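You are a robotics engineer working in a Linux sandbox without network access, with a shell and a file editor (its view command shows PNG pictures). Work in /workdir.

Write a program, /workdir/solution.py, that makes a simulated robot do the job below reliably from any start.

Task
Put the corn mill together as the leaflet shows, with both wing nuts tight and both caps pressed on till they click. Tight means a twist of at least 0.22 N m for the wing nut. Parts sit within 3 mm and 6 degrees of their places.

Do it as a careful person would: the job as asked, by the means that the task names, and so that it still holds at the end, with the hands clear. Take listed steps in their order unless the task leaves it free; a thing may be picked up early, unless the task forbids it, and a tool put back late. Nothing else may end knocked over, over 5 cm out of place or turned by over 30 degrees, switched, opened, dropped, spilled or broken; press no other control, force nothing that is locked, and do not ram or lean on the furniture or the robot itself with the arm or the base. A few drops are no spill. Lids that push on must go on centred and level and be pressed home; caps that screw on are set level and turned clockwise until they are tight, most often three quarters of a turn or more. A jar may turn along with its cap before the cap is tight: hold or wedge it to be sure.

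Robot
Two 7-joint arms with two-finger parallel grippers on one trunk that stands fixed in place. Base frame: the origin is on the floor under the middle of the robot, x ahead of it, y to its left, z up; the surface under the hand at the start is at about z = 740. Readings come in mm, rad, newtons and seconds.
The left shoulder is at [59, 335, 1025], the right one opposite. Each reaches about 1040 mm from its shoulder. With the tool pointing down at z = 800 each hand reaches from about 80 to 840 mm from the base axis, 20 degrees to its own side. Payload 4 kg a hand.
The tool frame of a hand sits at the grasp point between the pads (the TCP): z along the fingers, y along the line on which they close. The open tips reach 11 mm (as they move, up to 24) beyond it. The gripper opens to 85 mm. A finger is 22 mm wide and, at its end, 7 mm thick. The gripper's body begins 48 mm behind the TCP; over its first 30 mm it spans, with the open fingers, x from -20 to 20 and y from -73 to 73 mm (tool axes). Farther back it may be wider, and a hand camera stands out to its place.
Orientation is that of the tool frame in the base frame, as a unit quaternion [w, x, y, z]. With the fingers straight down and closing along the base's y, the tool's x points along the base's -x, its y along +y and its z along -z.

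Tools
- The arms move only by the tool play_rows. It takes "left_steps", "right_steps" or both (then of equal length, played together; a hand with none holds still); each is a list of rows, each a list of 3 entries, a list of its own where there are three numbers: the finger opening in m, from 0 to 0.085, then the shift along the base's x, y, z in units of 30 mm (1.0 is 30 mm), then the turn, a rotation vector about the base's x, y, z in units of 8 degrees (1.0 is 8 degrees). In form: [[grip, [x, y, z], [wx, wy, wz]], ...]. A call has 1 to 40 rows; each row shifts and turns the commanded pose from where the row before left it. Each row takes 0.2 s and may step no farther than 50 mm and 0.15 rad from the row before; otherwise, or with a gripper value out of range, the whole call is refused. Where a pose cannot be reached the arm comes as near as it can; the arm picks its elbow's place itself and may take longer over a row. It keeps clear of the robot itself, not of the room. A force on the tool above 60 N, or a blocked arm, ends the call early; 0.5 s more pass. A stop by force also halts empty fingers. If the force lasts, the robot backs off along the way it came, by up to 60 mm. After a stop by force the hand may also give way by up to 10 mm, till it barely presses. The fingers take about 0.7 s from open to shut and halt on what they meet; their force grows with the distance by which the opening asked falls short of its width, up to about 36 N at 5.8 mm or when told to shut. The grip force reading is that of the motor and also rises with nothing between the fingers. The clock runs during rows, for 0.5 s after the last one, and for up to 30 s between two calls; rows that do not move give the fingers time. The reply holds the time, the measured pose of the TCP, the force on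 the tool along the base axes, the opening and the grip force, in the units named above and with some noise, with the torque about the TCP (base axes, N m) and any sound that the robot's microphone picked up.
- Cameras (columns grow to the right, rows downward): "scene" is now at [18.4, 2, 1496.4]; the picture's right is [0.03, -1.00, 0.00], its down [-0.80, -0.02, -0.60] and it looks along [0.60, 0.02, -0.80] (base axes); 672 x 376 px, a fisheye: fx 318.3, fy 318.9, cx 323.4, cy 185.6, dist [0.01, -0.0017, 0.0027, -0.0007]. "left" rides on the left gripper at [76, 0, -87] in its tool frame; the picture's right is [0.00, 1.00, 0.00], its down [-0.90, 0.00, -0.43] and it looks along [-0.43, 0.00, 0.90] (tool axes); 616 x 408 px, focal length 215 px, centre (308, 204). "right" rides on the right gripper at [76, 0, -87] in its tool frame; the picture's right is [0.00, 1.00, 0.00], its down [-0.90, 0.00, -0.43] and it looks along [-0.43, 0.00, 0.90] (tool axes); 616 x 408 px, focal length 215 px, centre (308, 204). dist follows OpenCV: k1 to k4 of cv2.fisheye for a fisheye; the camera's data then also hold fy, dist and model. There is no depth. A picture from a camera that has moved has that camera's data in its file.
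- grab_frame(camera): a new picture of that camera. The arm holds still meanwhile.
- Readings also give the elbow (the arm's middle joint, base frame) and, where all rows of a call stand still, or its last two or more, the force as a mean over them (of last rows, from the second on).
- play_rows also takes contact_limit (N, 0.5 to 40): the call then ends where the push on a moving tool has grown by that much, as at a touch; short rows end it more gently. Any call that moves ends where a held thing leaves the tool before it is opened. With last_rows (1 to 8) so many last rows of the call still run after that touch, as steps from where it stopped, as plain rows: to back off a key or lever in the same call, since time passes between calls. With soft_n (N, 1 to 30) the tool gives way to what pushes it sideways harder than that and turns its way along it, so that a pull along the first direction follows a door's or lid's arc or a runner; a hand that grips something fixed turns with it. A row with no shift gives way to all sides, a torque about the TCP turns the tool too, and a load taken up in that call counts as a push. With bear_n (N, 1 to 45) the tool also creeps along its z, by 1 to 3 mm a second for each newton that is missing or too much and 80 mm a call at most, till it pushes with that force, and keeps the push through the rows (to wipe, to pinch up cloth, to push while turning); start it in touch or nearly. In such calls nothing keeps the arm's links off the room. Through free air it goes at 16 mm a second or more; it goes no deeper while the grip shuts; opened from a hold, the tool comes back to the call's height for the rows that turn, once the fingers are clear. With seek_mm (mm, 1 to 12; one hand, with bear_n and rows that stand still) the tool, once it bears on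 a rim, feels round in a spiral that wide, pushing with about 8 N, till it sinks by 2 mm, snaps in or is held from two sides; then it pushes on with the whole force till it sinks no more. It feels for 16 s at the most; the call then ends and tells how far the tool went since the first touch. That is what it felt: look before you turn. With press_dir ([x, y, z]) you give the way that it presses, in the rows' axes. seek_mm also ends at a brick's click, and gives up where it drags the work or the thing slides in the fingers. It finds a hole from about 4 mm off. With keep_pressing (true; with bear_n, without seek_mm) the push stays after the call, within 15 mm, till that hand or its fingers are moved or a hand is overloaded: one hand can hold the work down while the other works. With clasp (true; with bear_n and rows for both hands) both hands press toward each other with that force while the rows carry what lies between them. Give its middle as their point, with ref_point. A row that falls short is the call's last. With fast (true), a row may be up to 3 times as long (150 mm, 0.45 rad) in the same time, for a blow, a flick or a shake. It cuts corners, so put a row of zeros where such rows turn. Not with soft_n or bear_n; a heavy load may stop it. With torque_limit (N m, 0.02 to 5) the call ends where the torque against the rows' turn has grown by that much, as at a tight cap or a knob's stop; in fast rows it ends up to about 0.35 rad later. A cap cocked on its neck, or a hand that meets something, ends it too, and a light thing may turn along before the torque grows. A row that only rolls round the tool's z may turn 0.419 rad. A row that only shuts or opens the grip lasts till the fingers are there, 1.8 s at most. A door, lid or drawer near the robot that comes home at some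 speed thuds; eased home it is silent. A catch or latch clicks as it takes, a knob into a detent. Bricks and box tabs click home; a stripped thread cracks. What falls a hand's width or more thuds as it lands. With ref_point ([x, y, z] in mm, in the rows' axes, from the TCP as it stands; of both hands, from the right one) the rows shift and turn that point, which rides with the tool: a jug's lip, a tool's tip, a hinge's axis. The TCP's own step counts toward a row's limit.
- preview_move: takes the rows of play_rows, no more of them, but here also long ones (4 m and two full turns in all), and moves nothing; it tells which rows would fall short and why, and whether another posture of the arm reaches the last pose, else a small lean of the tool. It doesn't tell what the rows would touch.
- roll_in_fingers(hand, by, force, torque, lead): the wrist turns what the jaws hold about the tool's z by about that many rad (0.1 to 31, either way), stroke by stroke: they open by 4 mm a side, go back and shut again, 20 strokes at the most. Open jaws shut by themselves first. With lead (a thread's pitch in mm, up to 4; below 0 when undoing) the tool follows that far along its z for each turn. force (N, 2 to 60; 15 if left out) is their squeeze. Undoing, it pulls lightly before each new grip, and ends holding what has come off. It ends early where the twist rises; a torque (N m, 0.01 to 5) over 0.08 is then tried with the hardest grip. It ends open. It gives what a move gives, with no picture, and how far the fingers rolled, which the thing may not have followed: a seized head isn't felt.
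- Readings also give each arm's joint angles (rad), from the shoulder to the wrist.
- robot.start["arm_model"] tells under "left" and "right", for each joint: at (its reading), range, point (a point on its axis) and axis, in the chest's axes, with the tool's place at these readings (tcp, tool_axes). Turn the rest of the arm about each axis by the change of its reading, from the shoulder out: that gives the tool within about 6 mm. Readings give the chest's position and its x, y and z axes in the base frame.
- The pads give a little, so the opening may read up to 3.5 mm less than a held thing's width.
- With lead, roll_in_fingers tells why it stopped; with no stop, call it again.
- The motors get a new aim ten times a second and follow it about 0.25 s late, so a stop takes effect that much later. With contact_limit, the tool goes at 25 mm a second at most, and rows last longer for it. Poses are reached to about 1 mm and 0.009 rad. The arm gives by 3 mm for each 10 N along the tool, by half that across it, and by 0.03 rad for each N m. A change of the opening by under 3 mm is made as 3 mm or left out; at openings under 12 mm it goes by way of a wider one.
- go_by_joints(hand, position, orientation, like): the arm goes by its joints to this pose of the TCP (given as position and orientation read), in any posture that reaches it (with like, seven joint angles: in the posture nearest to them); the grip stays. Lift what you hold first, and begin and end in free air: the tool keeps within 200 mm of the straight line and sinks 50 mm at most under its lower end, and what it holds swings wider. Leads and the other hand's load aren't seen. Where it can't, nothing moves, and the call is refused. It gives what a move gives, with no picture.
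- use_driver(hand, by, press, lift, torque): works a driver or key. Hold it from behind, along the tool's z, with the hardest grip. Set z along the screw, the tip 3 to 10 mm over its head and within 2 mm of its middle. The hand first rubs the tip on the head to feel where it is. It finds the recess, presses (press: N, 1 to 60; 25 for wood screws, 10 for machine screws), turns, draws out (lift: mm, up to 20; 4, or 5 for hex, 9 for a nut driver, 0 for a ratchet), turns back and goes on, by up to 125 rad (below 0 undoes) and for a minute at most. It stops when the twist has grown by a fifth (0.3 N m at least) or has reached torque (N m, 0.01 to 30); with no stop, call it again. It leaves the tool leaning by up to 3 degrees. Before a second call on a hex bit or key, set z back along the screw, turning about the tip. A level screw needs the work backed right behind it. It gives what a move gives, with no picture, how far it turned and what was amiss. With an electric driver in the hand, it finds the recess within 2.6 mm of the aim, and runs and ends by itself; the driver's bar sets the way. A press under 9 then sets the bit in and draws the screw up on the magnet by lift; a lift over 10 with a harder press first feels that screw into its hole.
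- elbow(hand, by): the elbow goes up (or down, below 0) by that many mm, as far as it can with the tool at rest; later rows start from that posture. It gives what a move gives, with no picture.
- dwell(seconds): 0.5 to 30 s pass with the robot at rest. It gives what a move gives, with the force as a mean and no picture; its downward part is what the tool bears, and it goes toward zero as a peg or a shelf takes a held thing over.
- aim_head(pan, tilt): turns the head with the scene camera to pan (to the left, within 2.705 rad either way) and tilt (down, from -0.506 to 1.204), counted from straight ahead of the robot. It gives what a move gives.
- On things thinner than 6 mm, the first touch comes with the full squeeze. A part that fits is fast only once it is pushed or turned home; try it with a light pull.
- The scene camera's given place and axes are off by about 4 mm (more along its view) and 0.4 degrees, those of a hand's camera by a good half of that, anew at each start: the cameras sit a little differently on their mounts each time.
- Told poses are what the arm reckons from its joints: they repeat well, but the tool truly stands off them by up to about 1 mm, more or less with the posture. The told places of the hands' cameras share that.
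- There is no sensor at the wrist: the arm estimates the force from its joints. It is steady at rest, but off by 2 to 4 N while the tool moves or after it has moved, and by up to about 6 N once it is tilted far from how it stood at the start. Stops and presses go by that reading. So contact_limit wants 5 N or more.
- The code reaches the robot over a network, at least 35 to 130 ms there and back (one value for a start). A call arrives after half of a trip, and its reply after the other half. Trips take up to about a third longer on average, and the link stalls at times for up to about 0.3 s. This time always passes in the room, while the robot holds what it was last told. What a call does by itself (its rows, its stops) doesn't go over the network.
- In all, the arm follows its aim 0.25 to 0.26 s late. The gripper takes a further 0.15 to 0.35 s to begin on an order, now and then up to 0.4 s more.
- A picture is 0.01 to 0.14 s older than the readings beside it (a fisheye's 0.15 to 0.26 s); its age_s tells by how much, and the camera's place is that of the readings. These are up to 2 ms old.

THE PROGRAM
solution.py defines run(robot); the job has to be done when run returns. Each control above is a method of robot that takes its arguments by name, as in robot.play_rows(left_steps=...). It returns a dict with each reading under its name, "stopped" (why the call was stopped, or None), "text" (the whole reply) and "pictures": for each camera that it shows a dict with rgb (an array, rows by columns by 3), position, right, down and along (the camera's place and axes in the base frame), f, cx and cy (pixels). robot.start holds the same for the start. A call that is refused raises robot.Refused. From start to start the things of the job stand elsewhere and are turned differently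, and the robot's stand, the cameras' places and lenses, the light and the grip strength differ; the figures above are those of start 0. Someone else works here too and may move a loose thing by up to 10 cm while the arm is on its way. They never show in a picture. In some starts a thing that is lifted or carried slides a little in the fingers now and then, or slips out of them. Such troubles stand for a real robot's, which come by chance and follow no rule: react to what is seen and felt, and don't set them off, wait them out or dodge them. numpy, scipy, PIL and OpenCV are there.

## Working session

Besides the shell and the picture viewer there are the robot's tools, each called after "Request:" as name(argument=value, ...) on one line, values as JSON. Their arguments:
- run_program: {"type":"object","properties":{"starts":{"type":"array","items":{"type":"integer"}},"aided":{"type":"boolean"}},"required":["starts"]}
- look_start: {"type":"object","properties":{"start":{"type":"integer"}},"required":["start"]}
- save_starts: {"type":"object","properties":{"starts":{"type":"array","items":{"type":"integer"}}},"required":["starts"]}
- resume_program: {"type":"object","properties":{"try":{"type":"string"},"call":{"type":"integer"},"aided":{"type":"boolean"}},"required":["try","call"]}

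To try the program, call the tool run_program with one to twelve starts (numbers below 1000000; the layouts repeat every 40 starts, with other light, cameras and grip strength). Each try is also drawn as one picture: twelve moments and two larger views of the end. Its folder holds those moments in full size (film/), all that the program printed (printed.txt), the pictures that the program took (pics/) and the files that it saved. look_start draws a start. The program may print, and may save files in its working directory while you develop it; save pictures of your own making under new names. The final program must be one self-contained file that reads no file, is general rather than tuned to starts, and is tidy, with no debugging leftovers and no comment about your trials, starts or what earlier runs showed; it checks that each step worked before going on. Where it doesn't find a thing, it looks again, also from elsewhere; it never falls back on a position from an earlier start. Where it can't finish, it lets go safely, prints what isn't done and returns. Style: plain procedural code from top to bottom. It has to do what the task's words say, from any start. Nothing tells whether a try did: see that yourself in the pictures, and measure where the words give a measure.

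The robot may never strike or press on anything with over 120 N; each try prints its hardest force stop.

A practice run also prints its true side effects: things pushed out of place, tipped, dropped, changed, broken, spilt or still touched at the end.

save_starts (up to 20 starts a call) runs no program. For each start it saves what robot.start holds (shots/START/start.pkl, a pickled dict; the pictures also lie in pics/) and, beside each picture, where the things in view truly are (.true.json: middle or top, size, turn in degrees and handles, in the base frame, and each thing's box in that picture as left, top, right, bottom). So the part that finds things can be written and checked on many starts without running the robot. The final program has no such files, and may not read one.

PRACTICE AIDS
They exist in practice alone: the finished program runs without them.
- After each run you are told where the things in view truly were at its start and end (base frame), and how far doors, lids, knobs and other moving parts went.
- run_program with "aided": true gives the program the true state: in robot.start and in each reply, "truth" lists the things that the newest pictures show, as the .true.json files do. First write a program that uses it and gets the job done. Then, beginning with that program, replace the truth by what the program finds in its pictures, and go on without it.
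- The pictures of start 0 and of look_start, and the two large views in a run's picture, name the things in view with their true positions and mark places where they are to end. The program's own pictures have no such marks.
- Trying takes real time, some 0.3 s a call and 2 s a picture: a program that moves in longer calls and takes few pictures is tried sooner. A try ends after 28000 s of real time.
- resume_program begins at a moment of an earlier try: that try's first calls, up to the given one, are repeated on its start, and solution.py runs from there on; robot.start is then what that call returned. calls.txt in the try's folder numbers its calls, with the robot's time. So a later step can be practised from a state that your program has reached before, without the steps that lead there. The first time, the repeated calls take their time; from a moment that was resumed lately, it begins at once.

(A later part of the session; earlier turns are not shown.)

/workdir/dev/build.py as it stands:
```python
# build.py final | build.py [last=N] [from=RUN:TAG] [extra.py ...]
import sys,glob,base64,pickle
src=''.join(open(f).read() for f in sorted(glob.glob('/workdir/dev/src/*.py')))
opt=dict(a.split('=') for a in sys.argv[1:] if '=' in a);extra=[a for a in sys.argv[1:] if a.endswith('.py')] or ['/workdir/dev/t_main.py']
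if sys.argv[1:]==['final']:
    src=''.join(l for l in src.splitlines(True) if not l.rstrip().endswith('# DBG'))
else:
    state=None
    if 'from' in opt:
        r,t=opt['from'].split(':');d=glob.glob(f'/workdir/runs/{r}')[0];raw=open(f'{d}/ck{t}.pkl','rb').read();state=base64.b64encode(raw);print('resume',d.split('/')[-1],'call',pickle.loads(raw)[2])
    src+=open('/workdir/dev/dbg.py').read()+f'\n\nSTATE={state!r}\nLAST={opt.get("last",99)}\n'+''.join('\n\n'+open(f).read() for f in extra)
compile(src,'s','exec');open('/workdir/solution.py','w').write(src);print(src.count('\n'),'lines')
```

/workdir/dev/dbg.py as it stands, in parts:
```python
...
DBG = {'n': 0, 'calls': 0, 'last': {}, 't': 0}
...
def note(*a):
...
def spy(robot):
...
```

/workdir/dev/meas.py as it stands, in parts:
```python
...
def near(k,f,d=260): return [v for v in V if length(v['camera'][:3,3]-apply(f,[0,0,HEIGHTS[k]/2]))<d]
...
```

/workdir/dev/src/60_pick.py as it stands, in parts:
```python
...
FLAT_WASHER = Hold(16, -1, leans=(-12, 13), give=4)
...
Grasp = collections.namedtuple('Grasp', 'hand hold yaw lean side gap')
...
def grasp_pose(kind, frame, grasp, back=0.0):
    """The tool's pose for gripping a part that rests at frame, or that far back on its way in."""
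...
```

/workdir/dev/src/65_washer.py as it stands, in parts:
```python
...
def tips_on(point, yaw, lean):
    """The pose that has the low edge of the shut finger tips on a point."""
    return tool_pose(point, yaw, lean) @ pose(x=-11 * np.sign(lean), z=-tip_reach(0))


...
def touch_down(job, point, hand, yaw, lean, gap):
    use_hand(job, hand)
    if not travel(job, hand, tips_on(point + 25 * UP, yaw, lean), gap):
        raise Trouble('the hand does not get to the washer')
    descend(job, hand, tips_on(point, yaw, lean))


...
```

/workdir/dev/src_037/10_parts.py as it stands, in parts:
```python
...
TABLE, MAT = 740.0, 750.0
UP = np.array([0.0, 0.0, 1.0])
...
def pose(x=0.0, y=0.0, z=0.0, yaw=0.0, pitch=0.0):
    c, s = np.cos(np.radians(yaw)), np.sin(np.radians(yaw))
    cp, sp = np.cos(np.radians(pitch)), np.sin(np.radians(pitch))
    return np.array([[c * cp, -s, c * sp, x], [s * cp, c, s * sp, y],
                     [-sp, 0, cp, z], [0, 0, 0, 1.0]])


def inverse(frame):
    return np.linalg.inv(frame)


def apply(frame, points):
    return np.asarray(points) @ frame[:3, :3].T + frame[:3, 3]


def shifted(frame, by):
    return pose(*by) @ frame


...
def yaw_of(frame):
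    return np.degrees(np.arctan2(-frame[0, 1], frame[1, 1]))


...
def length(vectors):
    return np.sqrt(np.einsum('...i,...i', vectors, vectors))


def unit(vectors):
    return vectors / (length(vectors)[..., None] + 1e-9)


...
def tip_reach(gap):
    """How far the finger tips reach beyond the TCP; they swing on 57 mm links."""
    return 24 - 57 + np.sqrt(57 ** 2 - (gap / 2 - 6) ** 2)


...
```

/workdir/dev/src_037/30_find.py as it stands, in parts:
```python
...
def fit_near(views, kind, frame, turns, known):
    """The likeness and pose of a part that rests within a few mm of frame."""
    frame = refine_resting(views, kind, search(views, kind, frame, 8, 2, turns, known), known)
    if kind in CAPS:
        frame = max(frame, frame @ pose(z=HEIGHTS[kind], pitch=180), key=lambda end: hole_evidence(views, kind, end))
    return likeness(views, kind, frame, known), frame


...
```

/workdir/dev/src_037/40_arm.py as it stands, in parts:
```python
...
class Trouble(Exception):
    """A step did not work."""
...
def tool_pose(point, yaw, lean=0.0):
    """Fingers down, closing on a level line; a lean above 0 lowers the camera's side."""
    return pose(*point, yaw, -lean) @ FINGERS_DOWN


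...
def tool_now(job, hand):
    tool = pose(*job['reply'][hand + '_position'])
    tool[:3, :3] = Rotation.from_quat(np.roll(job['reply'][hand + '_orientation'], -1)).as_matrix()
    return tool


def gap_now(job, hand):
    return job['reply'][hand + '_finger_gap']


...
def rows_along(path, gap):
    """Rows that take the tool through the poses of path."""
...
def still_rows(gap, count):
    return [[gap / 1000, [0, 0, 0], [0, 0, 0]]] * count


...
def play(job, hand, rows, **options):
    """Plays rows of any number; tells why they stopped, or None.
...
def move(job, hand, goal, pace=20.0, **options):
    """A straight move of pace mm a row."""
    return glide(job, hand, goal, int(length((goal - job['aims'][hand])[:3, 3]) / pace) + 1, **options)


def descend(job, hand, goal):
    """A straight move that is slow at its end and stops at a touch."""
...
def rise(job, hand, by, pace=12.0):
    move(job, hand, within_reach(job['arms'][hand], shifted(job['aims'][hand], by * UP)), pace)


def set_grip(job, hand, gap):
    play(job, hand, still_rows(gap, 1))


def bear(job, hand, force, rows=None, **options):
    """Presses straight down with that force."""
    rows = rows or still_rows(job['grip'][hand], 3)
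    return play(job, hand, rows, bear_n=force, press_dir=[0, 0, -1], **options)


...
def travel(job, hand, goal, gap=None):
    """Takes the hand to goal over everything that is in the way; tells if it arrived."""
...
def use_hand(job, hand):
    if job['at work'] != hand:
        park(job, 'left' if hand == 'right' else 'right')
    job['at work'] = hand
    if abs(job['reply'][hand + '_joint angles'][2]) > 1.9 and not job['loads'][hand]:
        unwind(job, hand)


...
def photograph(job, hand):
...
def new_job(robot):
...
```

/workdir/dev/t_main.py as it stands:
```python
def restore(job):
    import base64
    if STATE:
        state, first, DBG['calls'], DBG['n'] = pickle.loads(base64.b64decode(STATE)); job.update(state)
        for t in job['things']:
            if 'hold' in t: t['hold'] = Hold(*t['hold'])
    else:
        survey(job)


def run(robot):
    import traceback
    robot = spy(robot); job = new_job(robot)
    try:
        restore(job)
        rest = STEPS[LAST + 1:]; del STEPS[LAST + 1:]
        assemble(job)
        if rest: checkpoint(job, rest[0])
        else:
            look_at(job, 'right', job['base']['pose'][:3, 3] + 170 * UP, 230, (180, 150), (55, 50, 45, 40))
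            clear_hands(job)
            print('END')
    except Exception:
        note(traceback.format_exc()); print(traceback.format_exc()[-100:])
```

View /tmp/m.png

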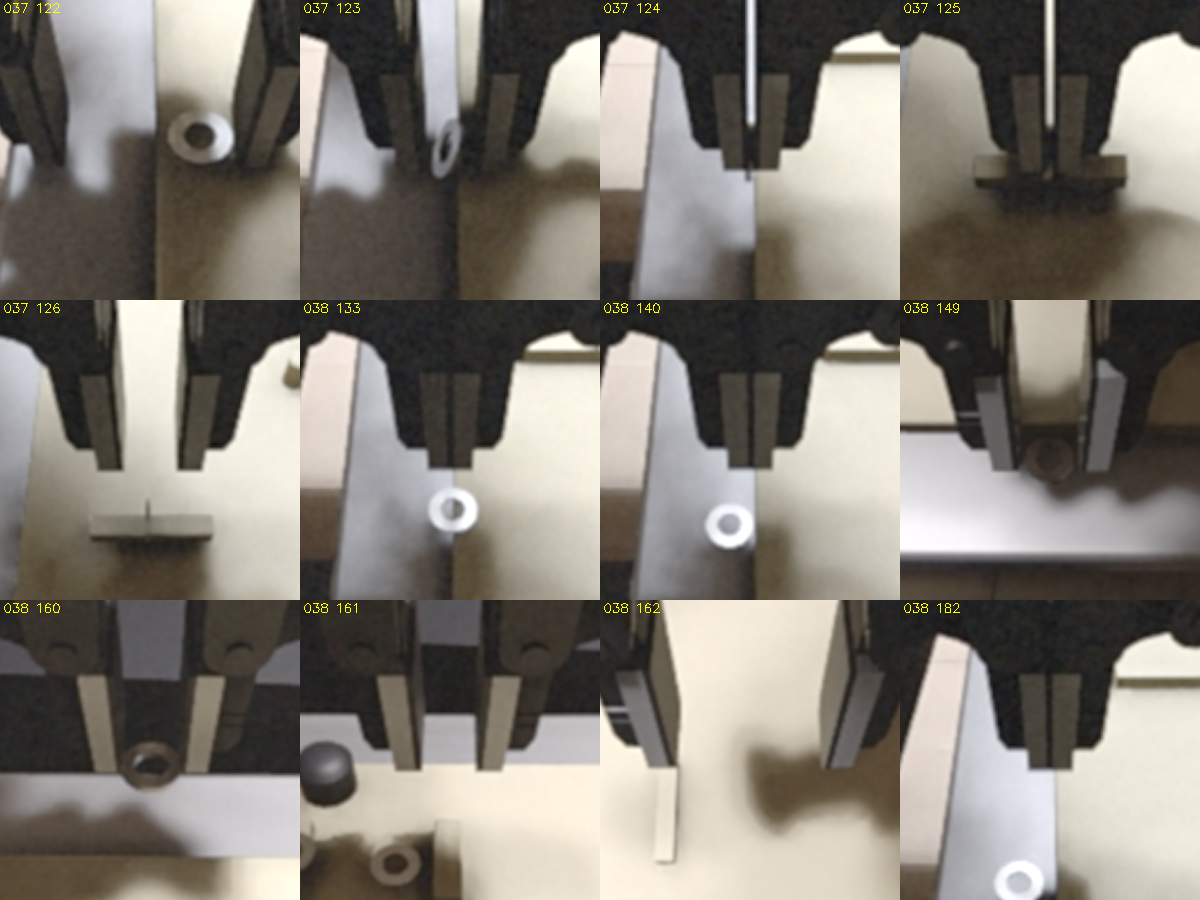

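```bash
cd /workdir/dev; grep -h "gripped washer" /workdir/runs/03[45]*/log.txt | awk '{print $4}' | tr '\n' ' '; echo; cat src/40_arm.py | sed -n 95,357p
```

```text
16 16 15.9 15.9 16 16 16 16 16 16 16.1 14.7 16.1 16.1 16.1 16.1 16 15.8 15.8 15.9 15.9 15.9 

def within_reach(arm, tool):
    """The pose, drawn level toward the shoulder if the arm is too short or the wrist too bent for it."""
    if not is_too_far(arm, tool):
        return tool
    inward, drawn = -unit(to_wrist(arm, tool) * [1, 1, 0]), 256
    for less in (128, 64, 32, 16, 8, 4, 2):
        if not is_too_far(arm, shifted(tool, (drawn - less) * inward)):
            drawn -= less
    return shifted(tool, drawn * inward)


def known_things(job, *but):
    """The kinds and poses of the things that have been found, without those in the hands."""
    return [(thing['kind'], thing['pose']) for thing in job['things']
            if thing['pose'] is not None and not any(thing is other for other in (*but, *job['loads'].values()))]


def obstacles(job, *but):
    return np.vstack([np.zeros((0, 3)), *(apply(frame, HULLS[kind]) for kind, frame in known_things(job, *but))])


def clearance(cloud, tool, gap, load=None):
    """The room between the hand, with the part that it holds, and a cloud of points."""
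    local = apply(inverse(tool), cloud)
    near = (abs(local[:, 0] - 25) < 110) & (abs(local[:, 1]) < 110) & (local[:, 2] < 60)
    room = hand_distance(local[near], gap).min(initial=35)
    if load:
        local = apply(inverse(load['held']), local)
        local = local[(length(local[:, :2]) < RADII[load['kind']] + 35) & (local[:, 2] > -35)]
        for solid in SOLIDS[load['kind']]:
            room = shape_distance(solid, local).min(initial=room)
    return room


def rows_along(path, gap):
    """Rows that take the tool through the poses of path."""
    rows = []
    for a, b in zip(path, path[1:]):
        shift, turn = b[:3, 3] - a[:3, 3], turn_between(a, b)
        count = int(max(length(shift) / 48, length(turn) / 8.4)) + 1
        rows += [[gap / 1000, (shift / count / 30).tolist(), (turn / count / 8).tolist()]] * count
    return rows


def still_rows(gap, count):
    return [[gap / 1000, [0, 0, 0], [0, 0, 0]]] * count


def between(a, b, share):
    return shifted(turned(a, turn_between(a, b) * share, a[:3, 3]), (b - a)[:3, 3] * share)


def lose_sight(thing):
    """Takes note that a part has to be looked for again, first where it last was."""
    thing.update({'pose': None, 'fitted': False, 'last place': middle_of(thing['kind'], thing['pose'])})


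def lose_load(job, hand):
    """Takes note that the held part has fallen, somewhere under the hand."""
    thing, job['loads'][hand] = job['loads'][hand], None
    lose_sight(thing)
    rise(job, hand, 50)
    raise Trouble(f"the {thing['kind']} slipped out of the fingers")


def play(job, hand, rows, **options):
    """Plays rows of any number; tells why they stopped, or None.

    The arm comes to rest a little off its aim, differently each time, so moves
    begin from the aim, which the readings correct only in part.
    """
    for first in range(0, len(rows), 40):
        if ask(job, 'play_rows', **{hand + '_steps': rows[first:first + 40]}, **options)['stopped']:
            break
    aim, tool = job['aims'][hand], tool_now(job, hand)
    for _, shift, turn in rows:
        aim = shifted(turned(aim, 8 * np.array(turn), aim[:3, 3]), 30 * np.array(shift))
    off = length((tool - aim)[:3, 3]) > 2.5 or length(turn_between(aim, tool)) > 1
    job['aims'][hand] = between(aim, tool, 1 if off or 'bear_n' in options or job['reply']['stopped'] else 0.3)
    job['grip'][hand] = rows[-1][0] * 1000
    load = job['loads'][hand]
    if load:
        load['pose'] = tool @ load['held']
        if 'left the tool' in str(job['reply']['stopped']):
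            lose_load(job, hand)
    return job['reply']['stopped']


def glide(job, hand, goal, count, **options):
    """A straight move in count rows."""
    path = [between(job['aims'][hand], goal, share) for share in np.linspace(0, 1, count + 1)]
    return play(job, hand, rows_along(path, job['grip'][hand]), **options)


def move(job, hand, goal, pace=20.0, **options):
    """A straight move of pace mm a row."""
    return glide(job, hand, goal, int(length((goal - job['aims'][hand])[:3, 3]) / pace) + 1, **options)


def descend(job, hand, goal):
    """A straight move that is slow at its end and stops at a touch."""
    start = job['aims'][hand]
    far = length((goal - start)[:3, 3])
    left = [rest for rest in (*range(400, 4, -4), 4, 2.5, 1.2) if rest < far]
    path = [start, *(between(goal, start, rest / far) for rest in left), goal]
    return play(job, hand, rows_along(path, job['grip'][hand]), contact_limit=9)


def rise(job, hand, by, pace=12.0):
    move(job, hand, within_reach(job['arms'][hand], shifted(job['aims'][hand], by * UP)), pace)


def set_grip(job, hand, gap):
    play(job, hand, still_rows(gap, 1))


def bear(job, hand, force, rows=None, **options):
    """Presses straight down with that force."""
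    rows = rows or still_rows(job['grip'][hand], 3)
    return play(job, hand, rows, bear_n=force, press_dir=[0, 0, -1], **options)


def arch(arm, start, goal, turn, height):
    """Three lists of poses: up from start to the height, over with the turn, and down to goal."""
    a, b = start[:3, 3], goal[:3, 3]
    corners = np.array([[*a, 0], [*a[:2], max(a[2], height), 0], [*b[:2], max(b[2], height), 1], [*b, 1]])
    lean, upright = lean_of(goal) - lean_of(start), min(abs(turn) / 90, 1)
    legs = []
    for first, last in zip(corners, corners[1:]):
        angle = np.hypot(turn, lean) * (last[3] - first[3])
        count = int(np.ceil(max(length(last[:3] - first[:3]) / 34, angle / 6.3) - 0.02))
        legs.append([])
        for share in np.linspace(0, 1, count + 1)[1:]:
            *point, done = first + (last - first) * (share - 0.05 * np.sin(2 * np.pi * share))
            leaning = (lean_of(start) + lean * done) * (1 - upright * np.sin(np.pi * done))
            legs[-1].append(within_reach(arm, tool_pose(point, yaw_of(start) + turn * done, leaning)))
    return legs


def free_path(job, hand, goal, gap):
    """The lowest path to goal that keeps well clear of all things; failing that the clearest, or None."""
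    arm, load, start = job['arms'][hand], job['loads'][hand], job['aims'][hand]
    roll = arm['roll sign'] * np.degrees(job['reply'][hand + '_joint angles'][6])
    bearings = [np.degrees(np.arctan2(*to_wrist(arm, tool)[1::-1])) for tool in (start, goal)]
    rough = posture(arm, goal)[3] - roll + bearings[1] - bearings[0]
    turn = rough + wrap(yaw_of(goal) - yaw_of(start) - rough)
    least = min(start[2, 3], goal[2, 3])
    if length((goal - start)[:2, 3]) > 160:
        hang = max(tool[2, 3] - lowest(load['kind'], tool @ load['held']) for tool in (start, goal)) if load else 25
        least = max(least, MAT + 90 + hang)
    cloud, best = obstacles(job), (-np.inf, None)
    at_ends = [clearance(cloud, tool, gap, load) for tool in (start, goal)]
    for height in np.arange(least, max(least + 1, 1140), 15):
        up, over, down = arch(arm, start, goal, turn, height)
        path = [start, *up, *over, *down, goal]
        over = [path[len(up)], *over]
        over += [between(a, b, 0.5) for a, b in zip(over, over[1:])]
        wanted = ((up, min(at_ends[0], 8) - 3), (over, 18), (down, min(at_ends[1], 8) - 3))
        spare = min(clearance(cloud, tool, gap, load) - room for leg, room in wanted for tool in leg)
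        if spare >= 0:
            return path
        if spare > best[0] + 1:
            best = (spare, path)
    note('   tight path', best[0], at_ends, max(tool[2, 3] for tool in best[1]))  # DBG
    return best[1] if best[0] > -14 else None


def raise_elbow(job, hand):
    """The elbow wanders sideways as the hand turns; brings it back up, away from the wall."""
    arm = job['arms'][hand]
    for _ in range(3):
        way = arm['shoulder'] + to_elbow(arm, to_wrist(arm, tool_now(job, hand))) - job['reply'][hand + '_elbow']
        if length(way) > 70 and way[2] > 3:
            ask(job, 'elbow', hand=hand, by=float(way[2] + 3))


def travel(job, hand, goal, gap=None):
    """Takes the hand to goal over everything that is in the way; tells if it arrived."""
    gap = job['grip'][hand] if gap is None else gap
    for _ in range(3):
        raise_elbow(job, hand)
        path = None if is_too_far(job['arms'][hand], goal) else free_path(job, hand, goal, gap)
        if path is None:
            note('   travel refused', hand, goal)  # DBG
            return False
        rows = rows_along(path, gap)
        stages = 1 + int(sum(8 * length(np.array(turn)) for _, _, turn in rows) / 150)
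        for stage in np.array_split(range(len(rows)), stages):
            if play(job, hand, [rows[i] for i in stage]):
                return False
            raise_elbow(job, hand)
        tool = tool_now(job, hand)
        if length((tool - goal)[:3, 3]) < 4 and length(turn_between(tool, goal)) < 2:
            return True
        note('   travel short', hand, (tool - goal)[:3, 3].round(1), turn_between(tool, goal).round(1), job['reply'][hand + '_joint angles'], np.round(posture(job['arms'][hand], tool)), np.round(posture(job['arms'][hand], goal)))  # DBG
        if length(np.array(job['reply'][hand + '_force'])[:2]) > 12:
            break
    return False


def choose_rests(job):
    """Gives each hand a place to rest, high up beyond its end of the mat, that the other keeps away from."""
    for hand, other in itertools.permutations(SIDES):
        arm, x = job['arms'][hand], -SIDES[hand] * (ROOM - 30)
        shoulder = apply(inverse(job['mat']), arm['shoulder'])
        y = shoulder[1] + np.sqrt(max(350 ** 2 - (x - shoulder[0]) ** 2, 200 ** 2))
        arm['rest'] = tool_pose(apply(job['mat'], [x, y, 350]), 150 * SIDES[hand])
        arm['mat'] = job['mat']
        job['arms'][other]['neighbour'] = np.linspace(arm['shoulder'], arm['rest'][:3, 3], 8)


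def park(job, hand):
    return travel(job, hand, job['arms'][hand]['rest'])


def unwind(job, hand):
    """Undoes, at the place of rest, the turn that the shoulder and the upper arm have made against each other."""
    if park(job, hand):
        shoulder, pitch, upper, *others = job['reply'][hand + '_joint angles']
        ask(job, 'go_by_joints', hand=hand, like=[shoulder - upper, pitch * np.cos(upper), 0.0, *others],
            position=job['reply'][hand + '_position'], orientation=job['reply'][hand + '_orientation'])
        job['aims'][hand] = tool_now(job, hand)


def use_hand(job, hand):
    if job['at work'] != hand:
        park(job, 'left' if hand == 'right' else 'right')
    job['at work'] = hand
    if abs(job['reply'][hand + '_joint angles'][2]) > 1.9 and not job['loads'][hand]:
        unwind(job, hand)


def hands_in_turn(job):
    """Both hands, first the one at work."""
    return sorted(SIDES, key=lambda hand: hand != job['at work'])


def photograph(job, hand):
    picture = ask(job, 'grab_frame', camera=hand)['pictures'][hand]
    view = make_view(picture, tool_now(job, hand), gap_now(job, hand), job['mounts'][hand])
    load = job['loads'][hand]
    if load:
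        view['load'] = [(load['kind'], view['tool'] @ load['held'])]
    keep(job, hand, picture, view)  # DBG
    return view


def eye_pose(target, distance, yaw, lean, slant):
    """The tool's pose that sets its camera at a distance from target, slant off the vertical."""
    tool = tool_pose((0, 0, 0), yaw, lean)
    eye = target + distance * pose(yaw=yaw, pitch=-slant)[:3, 2]
    return shifted(tool, eye - apply(tool, CAMERA_AT))


def new_job(robot):
    job = {'robot': robot, 'reply': robot.start, 'things': [], 'base': None, 'mat': None,
           'placed': [], 'done': 0, 'at work': None, 'sounds': [],
           'arms': {hand: read_arm(robot.start, hand) for hand in SIDES},
           'grip': dict.fromkeys(SIDES, 85.0), 'loads': dict.fromkeys(SIDES),
           'mounts': {hand: np.eye(4) for hand in SIDES}}
    job['aims'] = {hand: tool_now(job, hand) for hand in SIDES}
    return job
```

```bash
cd /workdir/dev; cat > t_x.py <<'E'
def washer(job, hand, tag):
    v = photograph(job, hand)
    ts = [t for t in DBG['last']['truth'] if t['name'] == 'washer' and length(np.array(t['centre']) - [306, -109, 758]) > 4]
    tips = apply(inverse(job['mat']) @ v['tool'], tip_reach(v['gap']) * UP).round(1)
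    note('TRUE', tag, v['n'], ts and (apply(inverse(job['mat']), ts[0]['centre']).round(1), ts[0]['tilt']), 'tips', tips, 'gap', v['gap'], job['reply'][hand + '_gripper_force'])
    return (np.array(ts[0]['centre'], float), ts[0]['tilt']) if ts else (None, None)


def where(job, hand, near, yaw):
    travel(job, hand, tips_on(np.r_[near[:2], MAT + 35], yaw, 0), 40)
    c, tilt = washer(job, hand, 'look')
    v = photograph(job, hand)
    if c is None: raise Trouble('lost')
    s, f = fit_near([v], 'washer', pose(c[0], c[1], MAT), (0,), [])
    return (f[:3, 3] if length(f[:2, 3] - c[:2]) < 2 else np.r_[c[:2], MAT]), tilt


def bring(job, hand, c, goal, yaw):
    if length((goal - c)[:2]) < 4: return c
    touch_down(job, c + UP, hand, yaw, 0, 0.0)
    bear(job, hand, 6, keep_pressing=True)
    way = (goal - c) * [1, 1, 0]; way = way + 3 * unit(way)
    path = [shifted(job['aims'][hand], way * share) for share in np.linspace(0, 1, int(length(way) / 5) + 2)]
    bear(job, hand, 6, rows_along(path, 0.0))
    rise(job, hand, 20, 6)
    return where(job, hand, goal, yaw)[0]


def try_nip(job, hand, c, yaw, lean, force, gaps):
    tool = tool_pose(c, yaw, lean) @ pose(x=-10 * np.sign(lean), z=-tip_reach(16))
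    travel(job, hand, shifted(tool, 12 * UP), 24); descend(job, hand, tool)
    out = []
    for gap in gaps:
        bear(job, hand, force, still_rows(gap, 5), keep_pressing=True)
        out.append((gap_now(job, hand), job['reply'][hand + '_gripper_force']))
        if out[-1][1] > 2.5 and gap < 16: break
    z = (tool_now(job, hand) - tool)[2, 3]
    rise(job, hand, 12 + force / 3, 3)
    note('NIP', lean, force, out, 'z', z)
    c2, tilt = washer(job, hand, 'nipped')
    if c2 is not None and c2[2] > MAT + 4:
        descend(job, hand, shifted(tool, 2 * UP))
    set_grip(job, hand, 30)


def try_pivot(job, hand, c, yaw, lean, push, down, top):
    d = -job['mat'][:3, 0]; gap = 44
    pad = c - 12 * d
    tool = tool_pose(pad + gap / 2 * d, yaw, lean) @ pose(x=-10 * np.sign(lean), z=-tip_reach(gap))
    travel(job, hand, shifted(tool, 15 * UP), gap); descend(job, hand, tool)
    bear(job, hand, down, keep_pressing=True)
    left = apply(inverse(job['mat']), tool_now(job, hand)[:3, 3])[0] + gap / 2 - 110
    aim = job['aims'][hand]
    bear(job, hand, down, rows_along([shifted(aim, s * d) for s in np.linspace(0, left + push, 10)], gap) + still_rows(gap, 2))
    washer(job, hand, 'at wall %s' % ((lean, push, down),))
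    for h in top:
        aim = job['aims'][hand]
        play(job, hand, rows_along([shifted(aim, s * UP) for s in np.linspace(0, h, int(h * 2) + 1)], gap), bear_n=8, press_dir=d.tolist(), keep_pressing=True)
        c2, tilt = washer(job, hand, 'risen')
    move(job, hand, shifted(job['aims'][hand], -6 * d), 2)
    c2, tilt = washer(job, hand, 'released')
    if tilt is not None and 20 < tilt < 160:
        move(job, hand, shifted(job['aims'][hand], -45 * d), 6)
    rise(job, hand, 15)


def run(robot):
    import traceback
    robot = spy(robot); job = new_job(robot); restore(job)
    hand, yaw = 'left', yaw_of(job['mat']) - 90
    use_hand(job, hand)
    try:
        c = np.array([321.3, -29.3, MAT])
        for lean, force in ((0, 9), (0, 30), (12, 30), (25, 9), (12, 3), (12, 9)):
            c = bring(job, hand, where(job, hand, c, yaw)[0], apply(job['mat'], [150, -165, 0]), yaw)
            try_nip(job, hand, c, yaw, lean, force, (24, 18.2, 14.8, 11.5))
        for lean, push, down in ((0, 2, 5), (0, 4, 5), (10, 3, 5)):
            c = bring(job, hand, where(job, hand, c, yaw)[0], apply(job['mat'], [108, -170, 0]), yaw)
            try_pivot(job, hand, c, yaw, lean, push, down, (5, 4, 3))
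    except Exception:
        note(traceback.format_exc())
E
python3 build.py from=035_start84:11_2 t_x.py
```

```text
resume 035_start84 call 354
2914 lines
```

Request:
resume_program(try="035_start84", call=354, aided=true)

```text
start 84: the program crashed; ended at 813 s after 0 calls; force stops 0; side effects: none; picture: runs/039_start84/film.png
truly, at the start (base frame, mm): corn mill base middle [463.0, 149.0, 832.0], turned -87.0 degrees; masa pan middle [477.0, 553.0, 768.0], turned -90.0 degrees; furrowed bed stone middle [467.0, 337.0, 769.0], turned 88.0 degrees; bronze bush middle [349.0, 228.0, 760.0], turned -87.0 degrees; bronze bush middle [351.0, 178.0, 760.0], turned -87.0 degrees; steel spindle middle [522.0, -18.0, 822.0], turned -87.0 degrees; runner stone middle [247.0, 471.0, 769.0], turned -169.0 degrees; feed worm middle [354.0, 123.0, 765.0], turned -87.0 degrees; corn hopper middle [291.0, 331.0, 780.0], turned 60.0 degrees; spacer tube middle [525.0, -78.0, 811.0], turned -87.0 degrees; spacer tube middle [528.0, -133.0, 811.0], turned -87.0 degrees; bridge bar middle [294.0, 120.0, 762.0], turned -87.0 degrees; washer middle [303.0, -60.0, 758.0], turned -87.0 degrees; washer middle [306.0, -109.0, 758.0], turned -87.0 degrees; crank arm middle [446.0, -105.0, 788.0], turned -87.0 degrees; wooden crank grip middle [591.0, -180.0, 762.0], turned -48.0 degrees
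truly, at the end (base frame, mm): corn mill base middle [463.0, 149.0, 832.0], turned -87.0 degrees; masa pan middle [463.0, 148.0, 784.0], turned -120.0 degrees; furrowed bed stone middle [463.0, 149.0, 793.0], turned 1.0 degrees; bronze bush middle [463.0, 149.0, 896.0], turned -90.0 degrees; steel spindle middle [463.0, 150.0, 870.0], turned -86.0 degrees; runner stone middle [463.0, 149.0, 817.0], turned -176.0 degrees; feed worm middle [463.0, 150.0, 852.0], turned -72.0 degrees; corn hopper middle [463.0, 149.0, 852.0], turned 59.0 degrees; spacer tube middle [458.0, 247.0, 827.0], turned -74.0 degrees; spacer tube middle [469.0, 51.0, 827.0], turned -11.0 degrees; bridge bar middle [463.0, 150.0, 893.0], turned -87.0 degrees; washer middle [322.0, -29.0, 751.0], turned 35.0 degrees; washer middle [306.0, -109.0, 758.0], turned -87.0 degrees; crank arm middle [446.0, -105.0, 788.0], turned -87.0 degrees; wooden crank grip middle [591.0, -180.0, 762.0], turned -48.0 degrees; wing nut middle [523.0, -238.0, 760.0], turned 8.0 degrees
Traceback (most recent call last):
  File "solution.py", line 2902, in run
    robot = spy(robot); job = new_job(robot); restore(job)
                                              ^^^^^^^
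NameError: name 'restore' is not defined
```

```bash
cd /workdir/dev; ./lg | grep -v "bear=[0-79]\|bear=30\|TRUE look" | cut -c1-150
```

```text
grep: /workdir/runs/039_start84/log.txt: No such file or directory
```

```bash
cd /workdir/dev; python3 build.py from=035_start84:11_2 t_main.py t_x.py
```

```text
resume 035_start84 call 354
2940 lines
```

Request:
resume_program(try="035_start84", call=354, aided=true)

```text
start 84: the program ran to its end; ended at 1024 s after 169 calls; force stops 0; side effects: none; picture: runs/040_start84/film.png
truly, at the start (base frame, mm): corn mill base middle [463.0, 149.0, 832.0], turned -87.0 degrees; masa pan middle [477.0, 553.0, 768.0], turned -90.0 degrees; furrowed bed stone middle [467.0, 337.0, 769.0], turned 88.0 degrees; bronze bush middle [349.0, 228.0, 760.0], turned -87.0 degrees; bronze bush middle [351.0, 178.0, 760.0], turned -87.0 degrees; steel spindle middle [522.0, -18.0, 822.0], turned -87.0 degrees; runner stone middle [247.0, 471.0, 769.0], turned -169.0 degrees; feed worm middle [354.0, 123.0, 765.0], turned -87.0 degrees; corn hopper middle [291.0, 331.0, 780.0], turned 60.0 degrees; spacer tube middle [525.0, -78.0, 811.0], turned -87.0 degrees; spacer tube middle [528.0, -133.0, 811.0], turned -87.0 degrees; bridge bar middle [294.0, 120.0, 762.0], turned -87.0 degrees; washer middle [303.0, -60.0, 758.0], turned -87.0 degrees; washer middle [306.0, -109.0, 758.0], turned -87.0 degrees; crank arm middle [446.0, -105.0, 788.0], turned -87.0 degrees; wooden crank grip middle [591.0, -180.0, 762.0], turned -48.0 degrees
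truly, at the end (base frame, mm): corn mill base middle [463.0, 149.0, 832.0], turned -87.0 degrees; masa pan middle [463.0, 148.0, 784.0], turned -120.0 degrees; furrowed bed stone middle [463.0, 149.0, 793.0], turned 1.0 degrees; runner stone middle [463.0, 149.0, 817.0], turned -176.0 degrees; corn hopper middle [463.0, 149.0, 852.0], turned 59.0 degrees; spacer tube middle [458.0, 247.0, 827.0], turned -74.0 degrees; spacer tube middle [469.0, 51.0, 827.0], turned -11.0 degrees; bridge bar middle [463.0, 150.0, 893.0], turned -87.0 degrees; washer middle [300.0, 39.0, 751.0], turned 25.0 degrees; washer middle [306.0, -109.0, 758.0], turned -87.0 degrees; crank arm middle [446.0, -105.0, 788.0], turned -87.0 degrees; wooden crank grip middle [591.0, -180.0, 762.0], turned -48.0 degrees; wing nut middle [523.0, -238.0, 760.0], turned 8.0 degrees; wing nut middle [392.0, -251.0, 760.0], turned -142.0 degrees; black spindle cap middle [271.0, -105.0, 758.0], turned 123.0 degrees; cream drying board middle [403.0, 146.0, 753.0], turned -87.0 degrees
```

```bash
cd /workdir/dev; ./lg | grep -v "bear=[0-79]\|bear=30\|TRUE look" | cut -c1-150
```

```text
    #357 826 l like=[-1.005, 0.20306421451617107, 0.0, 1.445, 0.155, 1.492, 1.536] posi=[240.1, 695.8, 1100.2] orie=[-0.001, 0.966, -0.26, -0.001] [ 2
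NIP 0 9 [(24.2, 0.4), (17.9, 0.2), (15.2, 0.0), (10.5, 1.0)] z 1.335
TRUE nipped 125 ([ 151.3 -163.8 1. ] 180) tips [ 149.6 -165.5 12.4] gap 10.1 0.1
    #388 870.5 l  [307.2 -16.1 775.6] yaw -177.4 F [0.4 0.3 4.2] Tz 0.06 gap 12.5 | STOP3: the held thing left the tool
NIP 0 30 [(23.8, 2.6), (15.6, 0.1), (15.2, 0.3), (10.1, 5.0)] z 1.235
TRUE nipped 128 ([ 155.3 -163. 1. ] 180) tips [ 156.5 -163.8 1.6] gap 12.5 0.4
    #404 886.2 l cont=9 [301.2 -8.3 775.6] yaw -177.0 F [-0.9 1. 2. ] Tz 0.01 gap 24.2 | STOP5: force
NIP 12 30 [(25.0, 4.0), (18.3, 0.0), (14.8, 8.7)] z 0.1797
TRUE nipped 133 ([ 147.3 -163.6 12. ] 180) tips [ 147.3 -173.4 13.3] gap 14.8 7.9
NIP 25 9 [(23.8, 0.0), (18.7, 0.0), (14.8, 4.5)] z 0.3542
TRUE nipped 136 ([ 148.2 -165.6 13. ] 180) tips [ 148.4 -174.6 17.1] gap 14.8 4.8
NIP 12 3 [(24.2, 0.1), (17.9, 0.0), (14.8, 0.1), (14.4, 19.9)] z 0.5797
TRUE nipped 139 ([ 149.2 -165.7 14. ] 177) tips [ 149.3 -175.4 15.5] gap 14 19.8
NIP 12 9 [(24.2, 0.3), (17.9, 0.8), (14.4, 5.1)] z 0.2797
TRUE nipped 142 ([ 149.2 -166.7 12. ] 180) tips [ 148.7 -176.1 13.6] gap 14.4 3.9
TRUE at wall (0, 2, 5) 147 ([ 101. -168.2 1. ] 180) tips [ 86.1 -169.1 0.1] gap 44.1 0
    #465 963.3 l bear=8 keep=True [297.9 60.5 775.1] yaw -177.1 F [ 1.2 -0.1 1.4] Tz 0.16 gap 44.1 | 
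TRUE risen 148 ([ 101. -168.2 1. ] 180) tips [ 79.4 -169.3 3.4] gap 44.1 0
    #467 965.6 l bear=8 keep=True [296.9 77.2 780.4] yaw -177.3 F [-0.1 0.4 0.8] Tz 0.02 gap 44.1 | 
TRUE risen 149 ([ 101. -168.2 1. ] 180) tips [ 62.7 -169.4 8.7] gap 44.1 0
    #469 967.5 l bear=8 keep=True [296. 100.6 782.8] yaw -177.3 F [1.4 0.5 0.8] Tz 0.1 gap 44.1 | 
TRUE risen 150 ([ 101. -168.2 1. ] 180) tips [ 39.3 -169.2 11.1] gap 44.1 0.1
TRUE released 151 ([ 101. -168.2 1. ] 180) tips [ 42.2 -169.1 11.4] gap 44.1 0
TRUE at wall (0, 4, 5) 156 ([ 101. -169.2 1. ] 180) tips [ 85.7 -171. -0.1] gap 44.5 1.3
    #490 990.6 l bear=8 keep=True [296.7 56.5 776.1] yaw -177.3 F [ 1.3 -5.6 1.8] Tz 0.07 gap 44.9 | 
TRUE risen 157 ([ 101. -169.2 2. ] 167) tips [ 83.6 -170.6 4.5] gap 44.9 2.8
    #492 992.9 l bear=8 keep=True [295.1 77.5 778.8] yaw -177.1 F [ 1. -1.4 1.4] Tz -0.03 gap 44.1 | 
TRUE risen 158 ([ 101. -169.2 1. ] 180) tips [ 62.3 -171.2 7.1] gap 44.1 0
    #494 994.8 l bear=8 keep=True [294.5 97.1 782.1] yaw -177.1 F [ 0. -0.2 1.6] Tz -0.06 gap 44.1 | 
TRUE risen 159 ([ 101. -169.2 1. ] 180) tips [ 42.7 -170.8 10.4] gap 44.1 0.1
TRUE released 160 ([ 101. -169.2 1. ] 180) tips [ 47.2 -171. 10.7] gap 44.1 0.1
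TRUE at wall (10, 3, 5) 165 ([ 101. -169.2 1. ] 180) tips [ 85.9 -180.3 1.9] gap 44.5 1.3
    #515 1017 l bear=8 keep=True [290.5 65.4 776.8] yaw -176.8 F [ 1.7 -1.2 2.2] Tz 0.03 gap 44.1 | 
TRUE risen 166 ([ 101. -168.2 1. ] 180) tips [ 74.2 -180.2 5.4] gap 44.1 0.1
    #517 1020 l bear=8 keep=True [290.1 72.5 780.8] yaw -176.8 F [ 1.2 -1.1 1.4] Tz 0.05 gap 44.1 | 
TRUE risen 167 ([ 101. -168.2 1. ] 180) tips [ 67.1 -180.2 9.4] gap 44.1 0
    #519 1022 l bear=8 keep=True [289.1 90.2 783.7] yaw -176.8 F [ 1. -1.5 2.2] Tz -0.05 gap 44.1 | 
TRUE risen 168 ([ 101. -168.2 1. ] 180) tips [ 49.3 -180.3 12.3] gap 44.1 0.1
TRUE released 169 ([ 101. -168.2 1. ] 180) tips [ 53.8 -180.1 12.5] gap 44.1 0.1
```

```bash
cd /workdir/dev; python3 - <<'E'
s=open('t_x.py').read()
s=s[:s.index('def try_nip')].replace("    v = photograph(job, hand)\n    if c is None","    v = DBG['v']\n    if c is None").replace("    v = photograph(job, hand)\n    ts","    v = DBG['v'] = photograph(job, hand)\n    ts").replace("< 4: return c","< 12: return c")
s+='''def try_nip(job, hand, c, yaw, lean, inside, force, gaps):
    tool = tool_pose(c, yaw, lean) @ pose(x=-(11 - inside) * np.sign(lean), z=-tip_reach(16))
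    travel(job, hand, shifted(tool, 10 * UP), 24); descend(job, hand, tool)
    out = []
    for gap in gaps:
        bear(job, hand, force, still_rows(gap, 4), keep_pressing=True)
        out.append((gap_now(job, hand), job['reply'][hand + '_gripper_force']))
    corner = apply(tool_now(job, hand), [11 * np.sign(lean), 0, tip_reach(16)])
    rise(job, hand, 9, 3); rise(job, hand, 30); rise(job, hand, -25)
    c2, tilt = washer(job, hand, 'nipped')
    ok = c2 is not None and c2[2] > MAT + 4
    note('NIP', hand[0], round(yaw), lean, 'in', inside, 'F', force, out[1:], (pose(yaw=-yaw)[:3, :3] @ (corner - c)).round(1), 'HELD' if ok else '-', tilt, gap_now(job, hand), job['reply'][hand + '_gripper_force'])
    if ok:
        descend(job, hand, shifted(tool, 1 * UP))
    set_grip(job, hand, 24)


def run(robot):
    import traceback
    robot = spy(robot); job = new_job(robot); restore(job)
    c = np.array([321.3, -29.3, MAT])
    try:
        for hand, yaw, lean in (('left', 183, 12), ('right', 183, 12), ('right', 183, -12), ('right', 183, 22)):
            use_hand(job, hand)
            for inside, force, gaps in ((0, 5, (24, 18, 12.5)), (1.5, 5, (24, 18, 12.5)), (3, 5, (24, 18, 12.5)), (1.5, 15, (24, 18, 12.5)), (1.5, 5, (24, 18, 0)), (1.5, 9, (24, 18, 14.3))):
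                c = bring(job, hand, where(job, hand, c, yaw)[0], apply(job['mat'], [150, -160, 0]), yaw)
                try_nip(job, hand, c, yaw, lean, inside, force, gaps)
    except Exception:
        note(traceback.format_exc())
'''
open('t_x.py','w').write(s)
E
python3 build.py from=035_start84:11_2 t_main.py t_x.py
cat > /tmp/a.py <<'E'
exec(open('/workdir/dev/core.py').read())
for lean in (-12,13):
    t=grasp_pose('washer',pose(),Grasp('left',FLAT_WASHER,0,lean,1.1*np.sign(lean),36))
    print(lean,apply(t,[[11,0,tip_reach(16)],[-11,0,tip_reach(16)]]))
E
python3 /tmp/a.py
```

```text
resume 035_start84 call 354
2916 lines
-12 [[-18.61   0.     3.57]
 [  2.91   0.    -1.  ]]
13 [[-2.77  0.   -1.  ]
 [18.67  0.    3.95]]
```

Request:
resume_program(try="035_start84", call=354, aided=true)

```text
start 84: the program ran to its end; ended at 1250 s after 332 calls; force stops 0; side effects: none; picture: runs/041_start84/film.png
truly, at the start (base frame, mm): corn mill base middle [463.0, 149.0, 832.0], turned -87.0 degrees; masa pan middle [477.0, 553.0, 768.0], turned -90.0 degrees; furrowed bed stone middle [467.0, 337.0, 769.0], turned 88.0 degrees; bronze bush middle [349.0, 228.0, 760.0], turned -87.0 degrees; bronze bush middle [351.0, 178.0, 760.0], turned -87.0 degrees; steel spindle middle [522.0, -18.0, 822.0], turned -87.0 degrees; runner stone middle [247.0, 471.0, 769.0], turned -169.0 degrees; feed worm middle [354.0, 123.0, 765.0], turned -87.0 degrees; corn hopper middle [291.0, 331.0, 780.0], turned 60.0 degrees; spacer tube middle [525.0, -78.0, 811.0], turned -87.0 degrees; spacer tube middle [528.0, -133.0, 811.0], turned -87.0 degrees; bridge bar middle [294.0, 120.0, 762.0], turned -87.0 degrees; washer middle [303.0, -60.0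, 758.0], turned -87.0 degrees; washer middle [306.0, -109.0, 758.0], turned -87.0 degrees; crank arm middle [446.0, -105.0, 788.0], turned -87.0 degrees; wooden crank grip middle [591.0, -180.0, 762.0], turned -48.0 degrees
truly, at the end (base frame, mm): corn mill base middle [463.0, 149.0, 832.0], turned -87.0 degrees; masa pan middle [463.0, 148.0, 784.0], turned -120.0 degrees; furrowed bed stone middle [463.0, 149.0, 793.0], turned 1.0 degrees; steel spindle middle [463.0, 150.0, 870.0], turned -86.0 degrees; runner stone middle [463.0, 149.0, 817.0], turned -176.0 degrees; feed worm middle [463.0, 150.0, 852.0], turned -71.0 degrees; corn hopper middle [463.0, 149.0, 852.0], turned 59.0 degrees; spacer tube middle [458.0, 247.0, 827.0], turned -74.0 degrees; spacer tube middle [469.0, 51.0, 827.0], turned -11.0 degrees; bridge bar middle [463.0, 150.0, 893.0], turned -87.0 degrees; washer middle [308.0, -10.0, 751.0], turned 128.0 degrees; washer middle [306.0, -109.0, 758.0], turned -87.0 degrees; crank arm middle [446.0, -105.0, 788.0], turned -87.0 degrees; wooden crank grip middle [591.0, -180.0, 762.0], turned -48.0 degrees; wing nut middle [523.0, -238.0, 760.0], turned 8.0 degrees; wing nut middle [391.0, -251.0, 760.0], turned -142.0 degrees
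```

```bash
cd /workdir/dev; ./lg | grep -v "bear=\|TRUE \|cont=" | cut -c1-150
```

```text
    #357 826 l like=[-1.005, 0.20306421451617107, 0.0, 1.445, 0.155, 1.492, 1.536] posi=[240.1, 695.8, 1100.2] orie=[-0.001, 0.966, -0.26, -0.001] [ 2
    #374 853 l  [305.9 -11. 782.1] yaw -177.1 F [0.3 0.4 1.9] Tz 0.02 gap 10.1 | STOP4: the held thing left the tool
NIP l 183 12 in 0 F 5 [(17.9, 0.1), (10.1, 0.0)] [-0.4 0.6 1.4] - 180 12.9 0.1
NIP l 183 12 in 1.5 F 5 [(18.7, 0.0), (12.5, 0.3)] [-1.8 0.6 1.2] - 180 12.5 0.1
NIP l 183 12 in 3 F 5 [(17.9, 0.0), (13.3, 0.1)] [-3.3 0.2 1.3] - 180 13.3 0.2
NIP l 183 12 in 1.5 F 15 [(18.7, 0.3), (14.4, 17.3)] [-2.2 0.4 0. ] HELD 179 14.4 18
NIP l 183 12 in 1.5 F 5 [(18.3, 0.5), (14.4, 44.6)] [-1.9 0.5 0.2] HELD 180 14.4 44.3
NIP l 183 12 in 1.5 F 9 [(18.3, 0.2), (14.4, 6.5)] [-2.2 0.8 0.2] HELD 180 14.4 7.2
NIP r 183 12 in 0 F 5 [(18.7, 0.0), (14.4, 16.4)] [ 0.4 -0.1 0.1] HELD 180 14.4 16.6
NIP r 183 12 in 1.5 F 5 [(18.3, 0.1), (14.4, 19.2)] [-1.8 -0.2 0.1] HELD 180 14.4 18.8
    #478 987 r  [305.7 -11.1 798.6] yaw -177.0 F [0.1 1.2 1.5] Tz 0.02 gap 12.1 | STOP2: the held thing left the tool
NIP r 183 12 in 3 F 5 [(18.3, 0.0), (14.0, 18.6)] [-3.4 -0.4 -0. ] HELD 90 12.1 0
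    #496 1009 r  [298.5 -2.9 776.9] yaw -176.7 F [0.7 1.2 2.6] Tz 0.15 gap 12.5 | STOP2: the held thing left the tool
NIP r 183 12 in 1.5 F 15 [(17.9, 0.0), (5.9, 0.1)] [-3.8 -0.2 1.5] - 180 12.5 0
NIP r 183 12 in 1.5 F 5 [(17.9, 0.0), (0.0, 35.2)] [-2.1 -0.5 0.8] - 180 0 35.4
NIP r 183 12 in 1.5 F 9 [(17.9, 0.1), (14.8, 3.8)] [-2.8 0. 0. ] - 180 13.3 0
    #539 1062 r  [314.9 -9.9 780.5] yaw -177.1 F [-0.3 0. -0.6] Tz 0.01 gap 10.9 | STOP3: the held thing left the tool
NIP r 183 -12 in 0 F 5 [(17.9, 0.1), (9.4, 0.1)] [0.3 0.3 1.5] - 180 12.5 0.1
NIP r 183 -12 in 1.5 F 5 [(17.9, 0.0), (13.3, 0.1)] [1.8 0.2 0.9] - 180 13.3 0
    #563 1090 r  [312.5 -9.9 780.4] yaw -176.9 F [ 1.3 -0.7 -0.1] Tz 0.36 gap 12.5 | STOP3: the held thing left the tool
NIP r 183 -12 in 3 F 5 [(18.3, 0.0), (9.8, 0.4)] [3.4 0.2 1.2] - 180 12.5 0
NIP r 183 -12 in 1.5 F 15 [(15.6, 1.4), (14.4, 45.2)] [ 0.6 -2.6 0.2] HELD 180 14.4 45
NIP r 183 -12 in 1.5 F 5 [(17.9, 0.4), (14.4, 45.1)] [ 1.5 -0.1 0.3] HELD 180 14.4 44.5
NIP r 183 -12 in 1.5 F 9 [(18.3, 0.1), (14.4, 0.2)] [ 1.6 -0.3 0.2] - 180 14.4 0.1
NIP r 183 22 in 0 F 5 [(18.3, 0.0), (14.4, 18.4)] [-0.3 0.6 -0.1] HELD 180 14.4 18.5
NIP r 183 22 in 1.5 F 5 [(18.3, 0.1), (14.4, 19.3)] [-1.8 -1.1 0.1] HELD 180 14.4 18.8
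    #648 1202 r  [312.1 -3.1 787.7] yaw -177.1 F [1. 0.8 1.8] Tz 0.29 gap 0 | STOP3: the held thing left the tool
NIP r 183 22 in 3 F 5 [(17.9, 0.0), (14.0, 19.1)] [-3.6 -0.4 0.1] - 180 0 8.8
NIP r 183 22 in 1.5 F 15 [(18.3, 2.7), (12.9, 0.1)] [-3.3 -2.1 0.7] - 180 12.9 0
    #670 1231 r  [310.7 -11.5 782.2] yaw -176.9 F [ 0.4 1.2 -0.3] Tz 0.26 gap 0 | STOP4: the held thing left the tool
NIP r 183 22 in 1.5 F 5 [(18.7, 0.1), (0.0, 34.8)] [-2.6 -0.4 1.1] - 180 0 36
NIP r 183 22 in 1.5 F 9 [(17.6, 0.0), (14.4, 3.0)] [-2.4 -0.5 0.2] - 180 13.7 0.1
```

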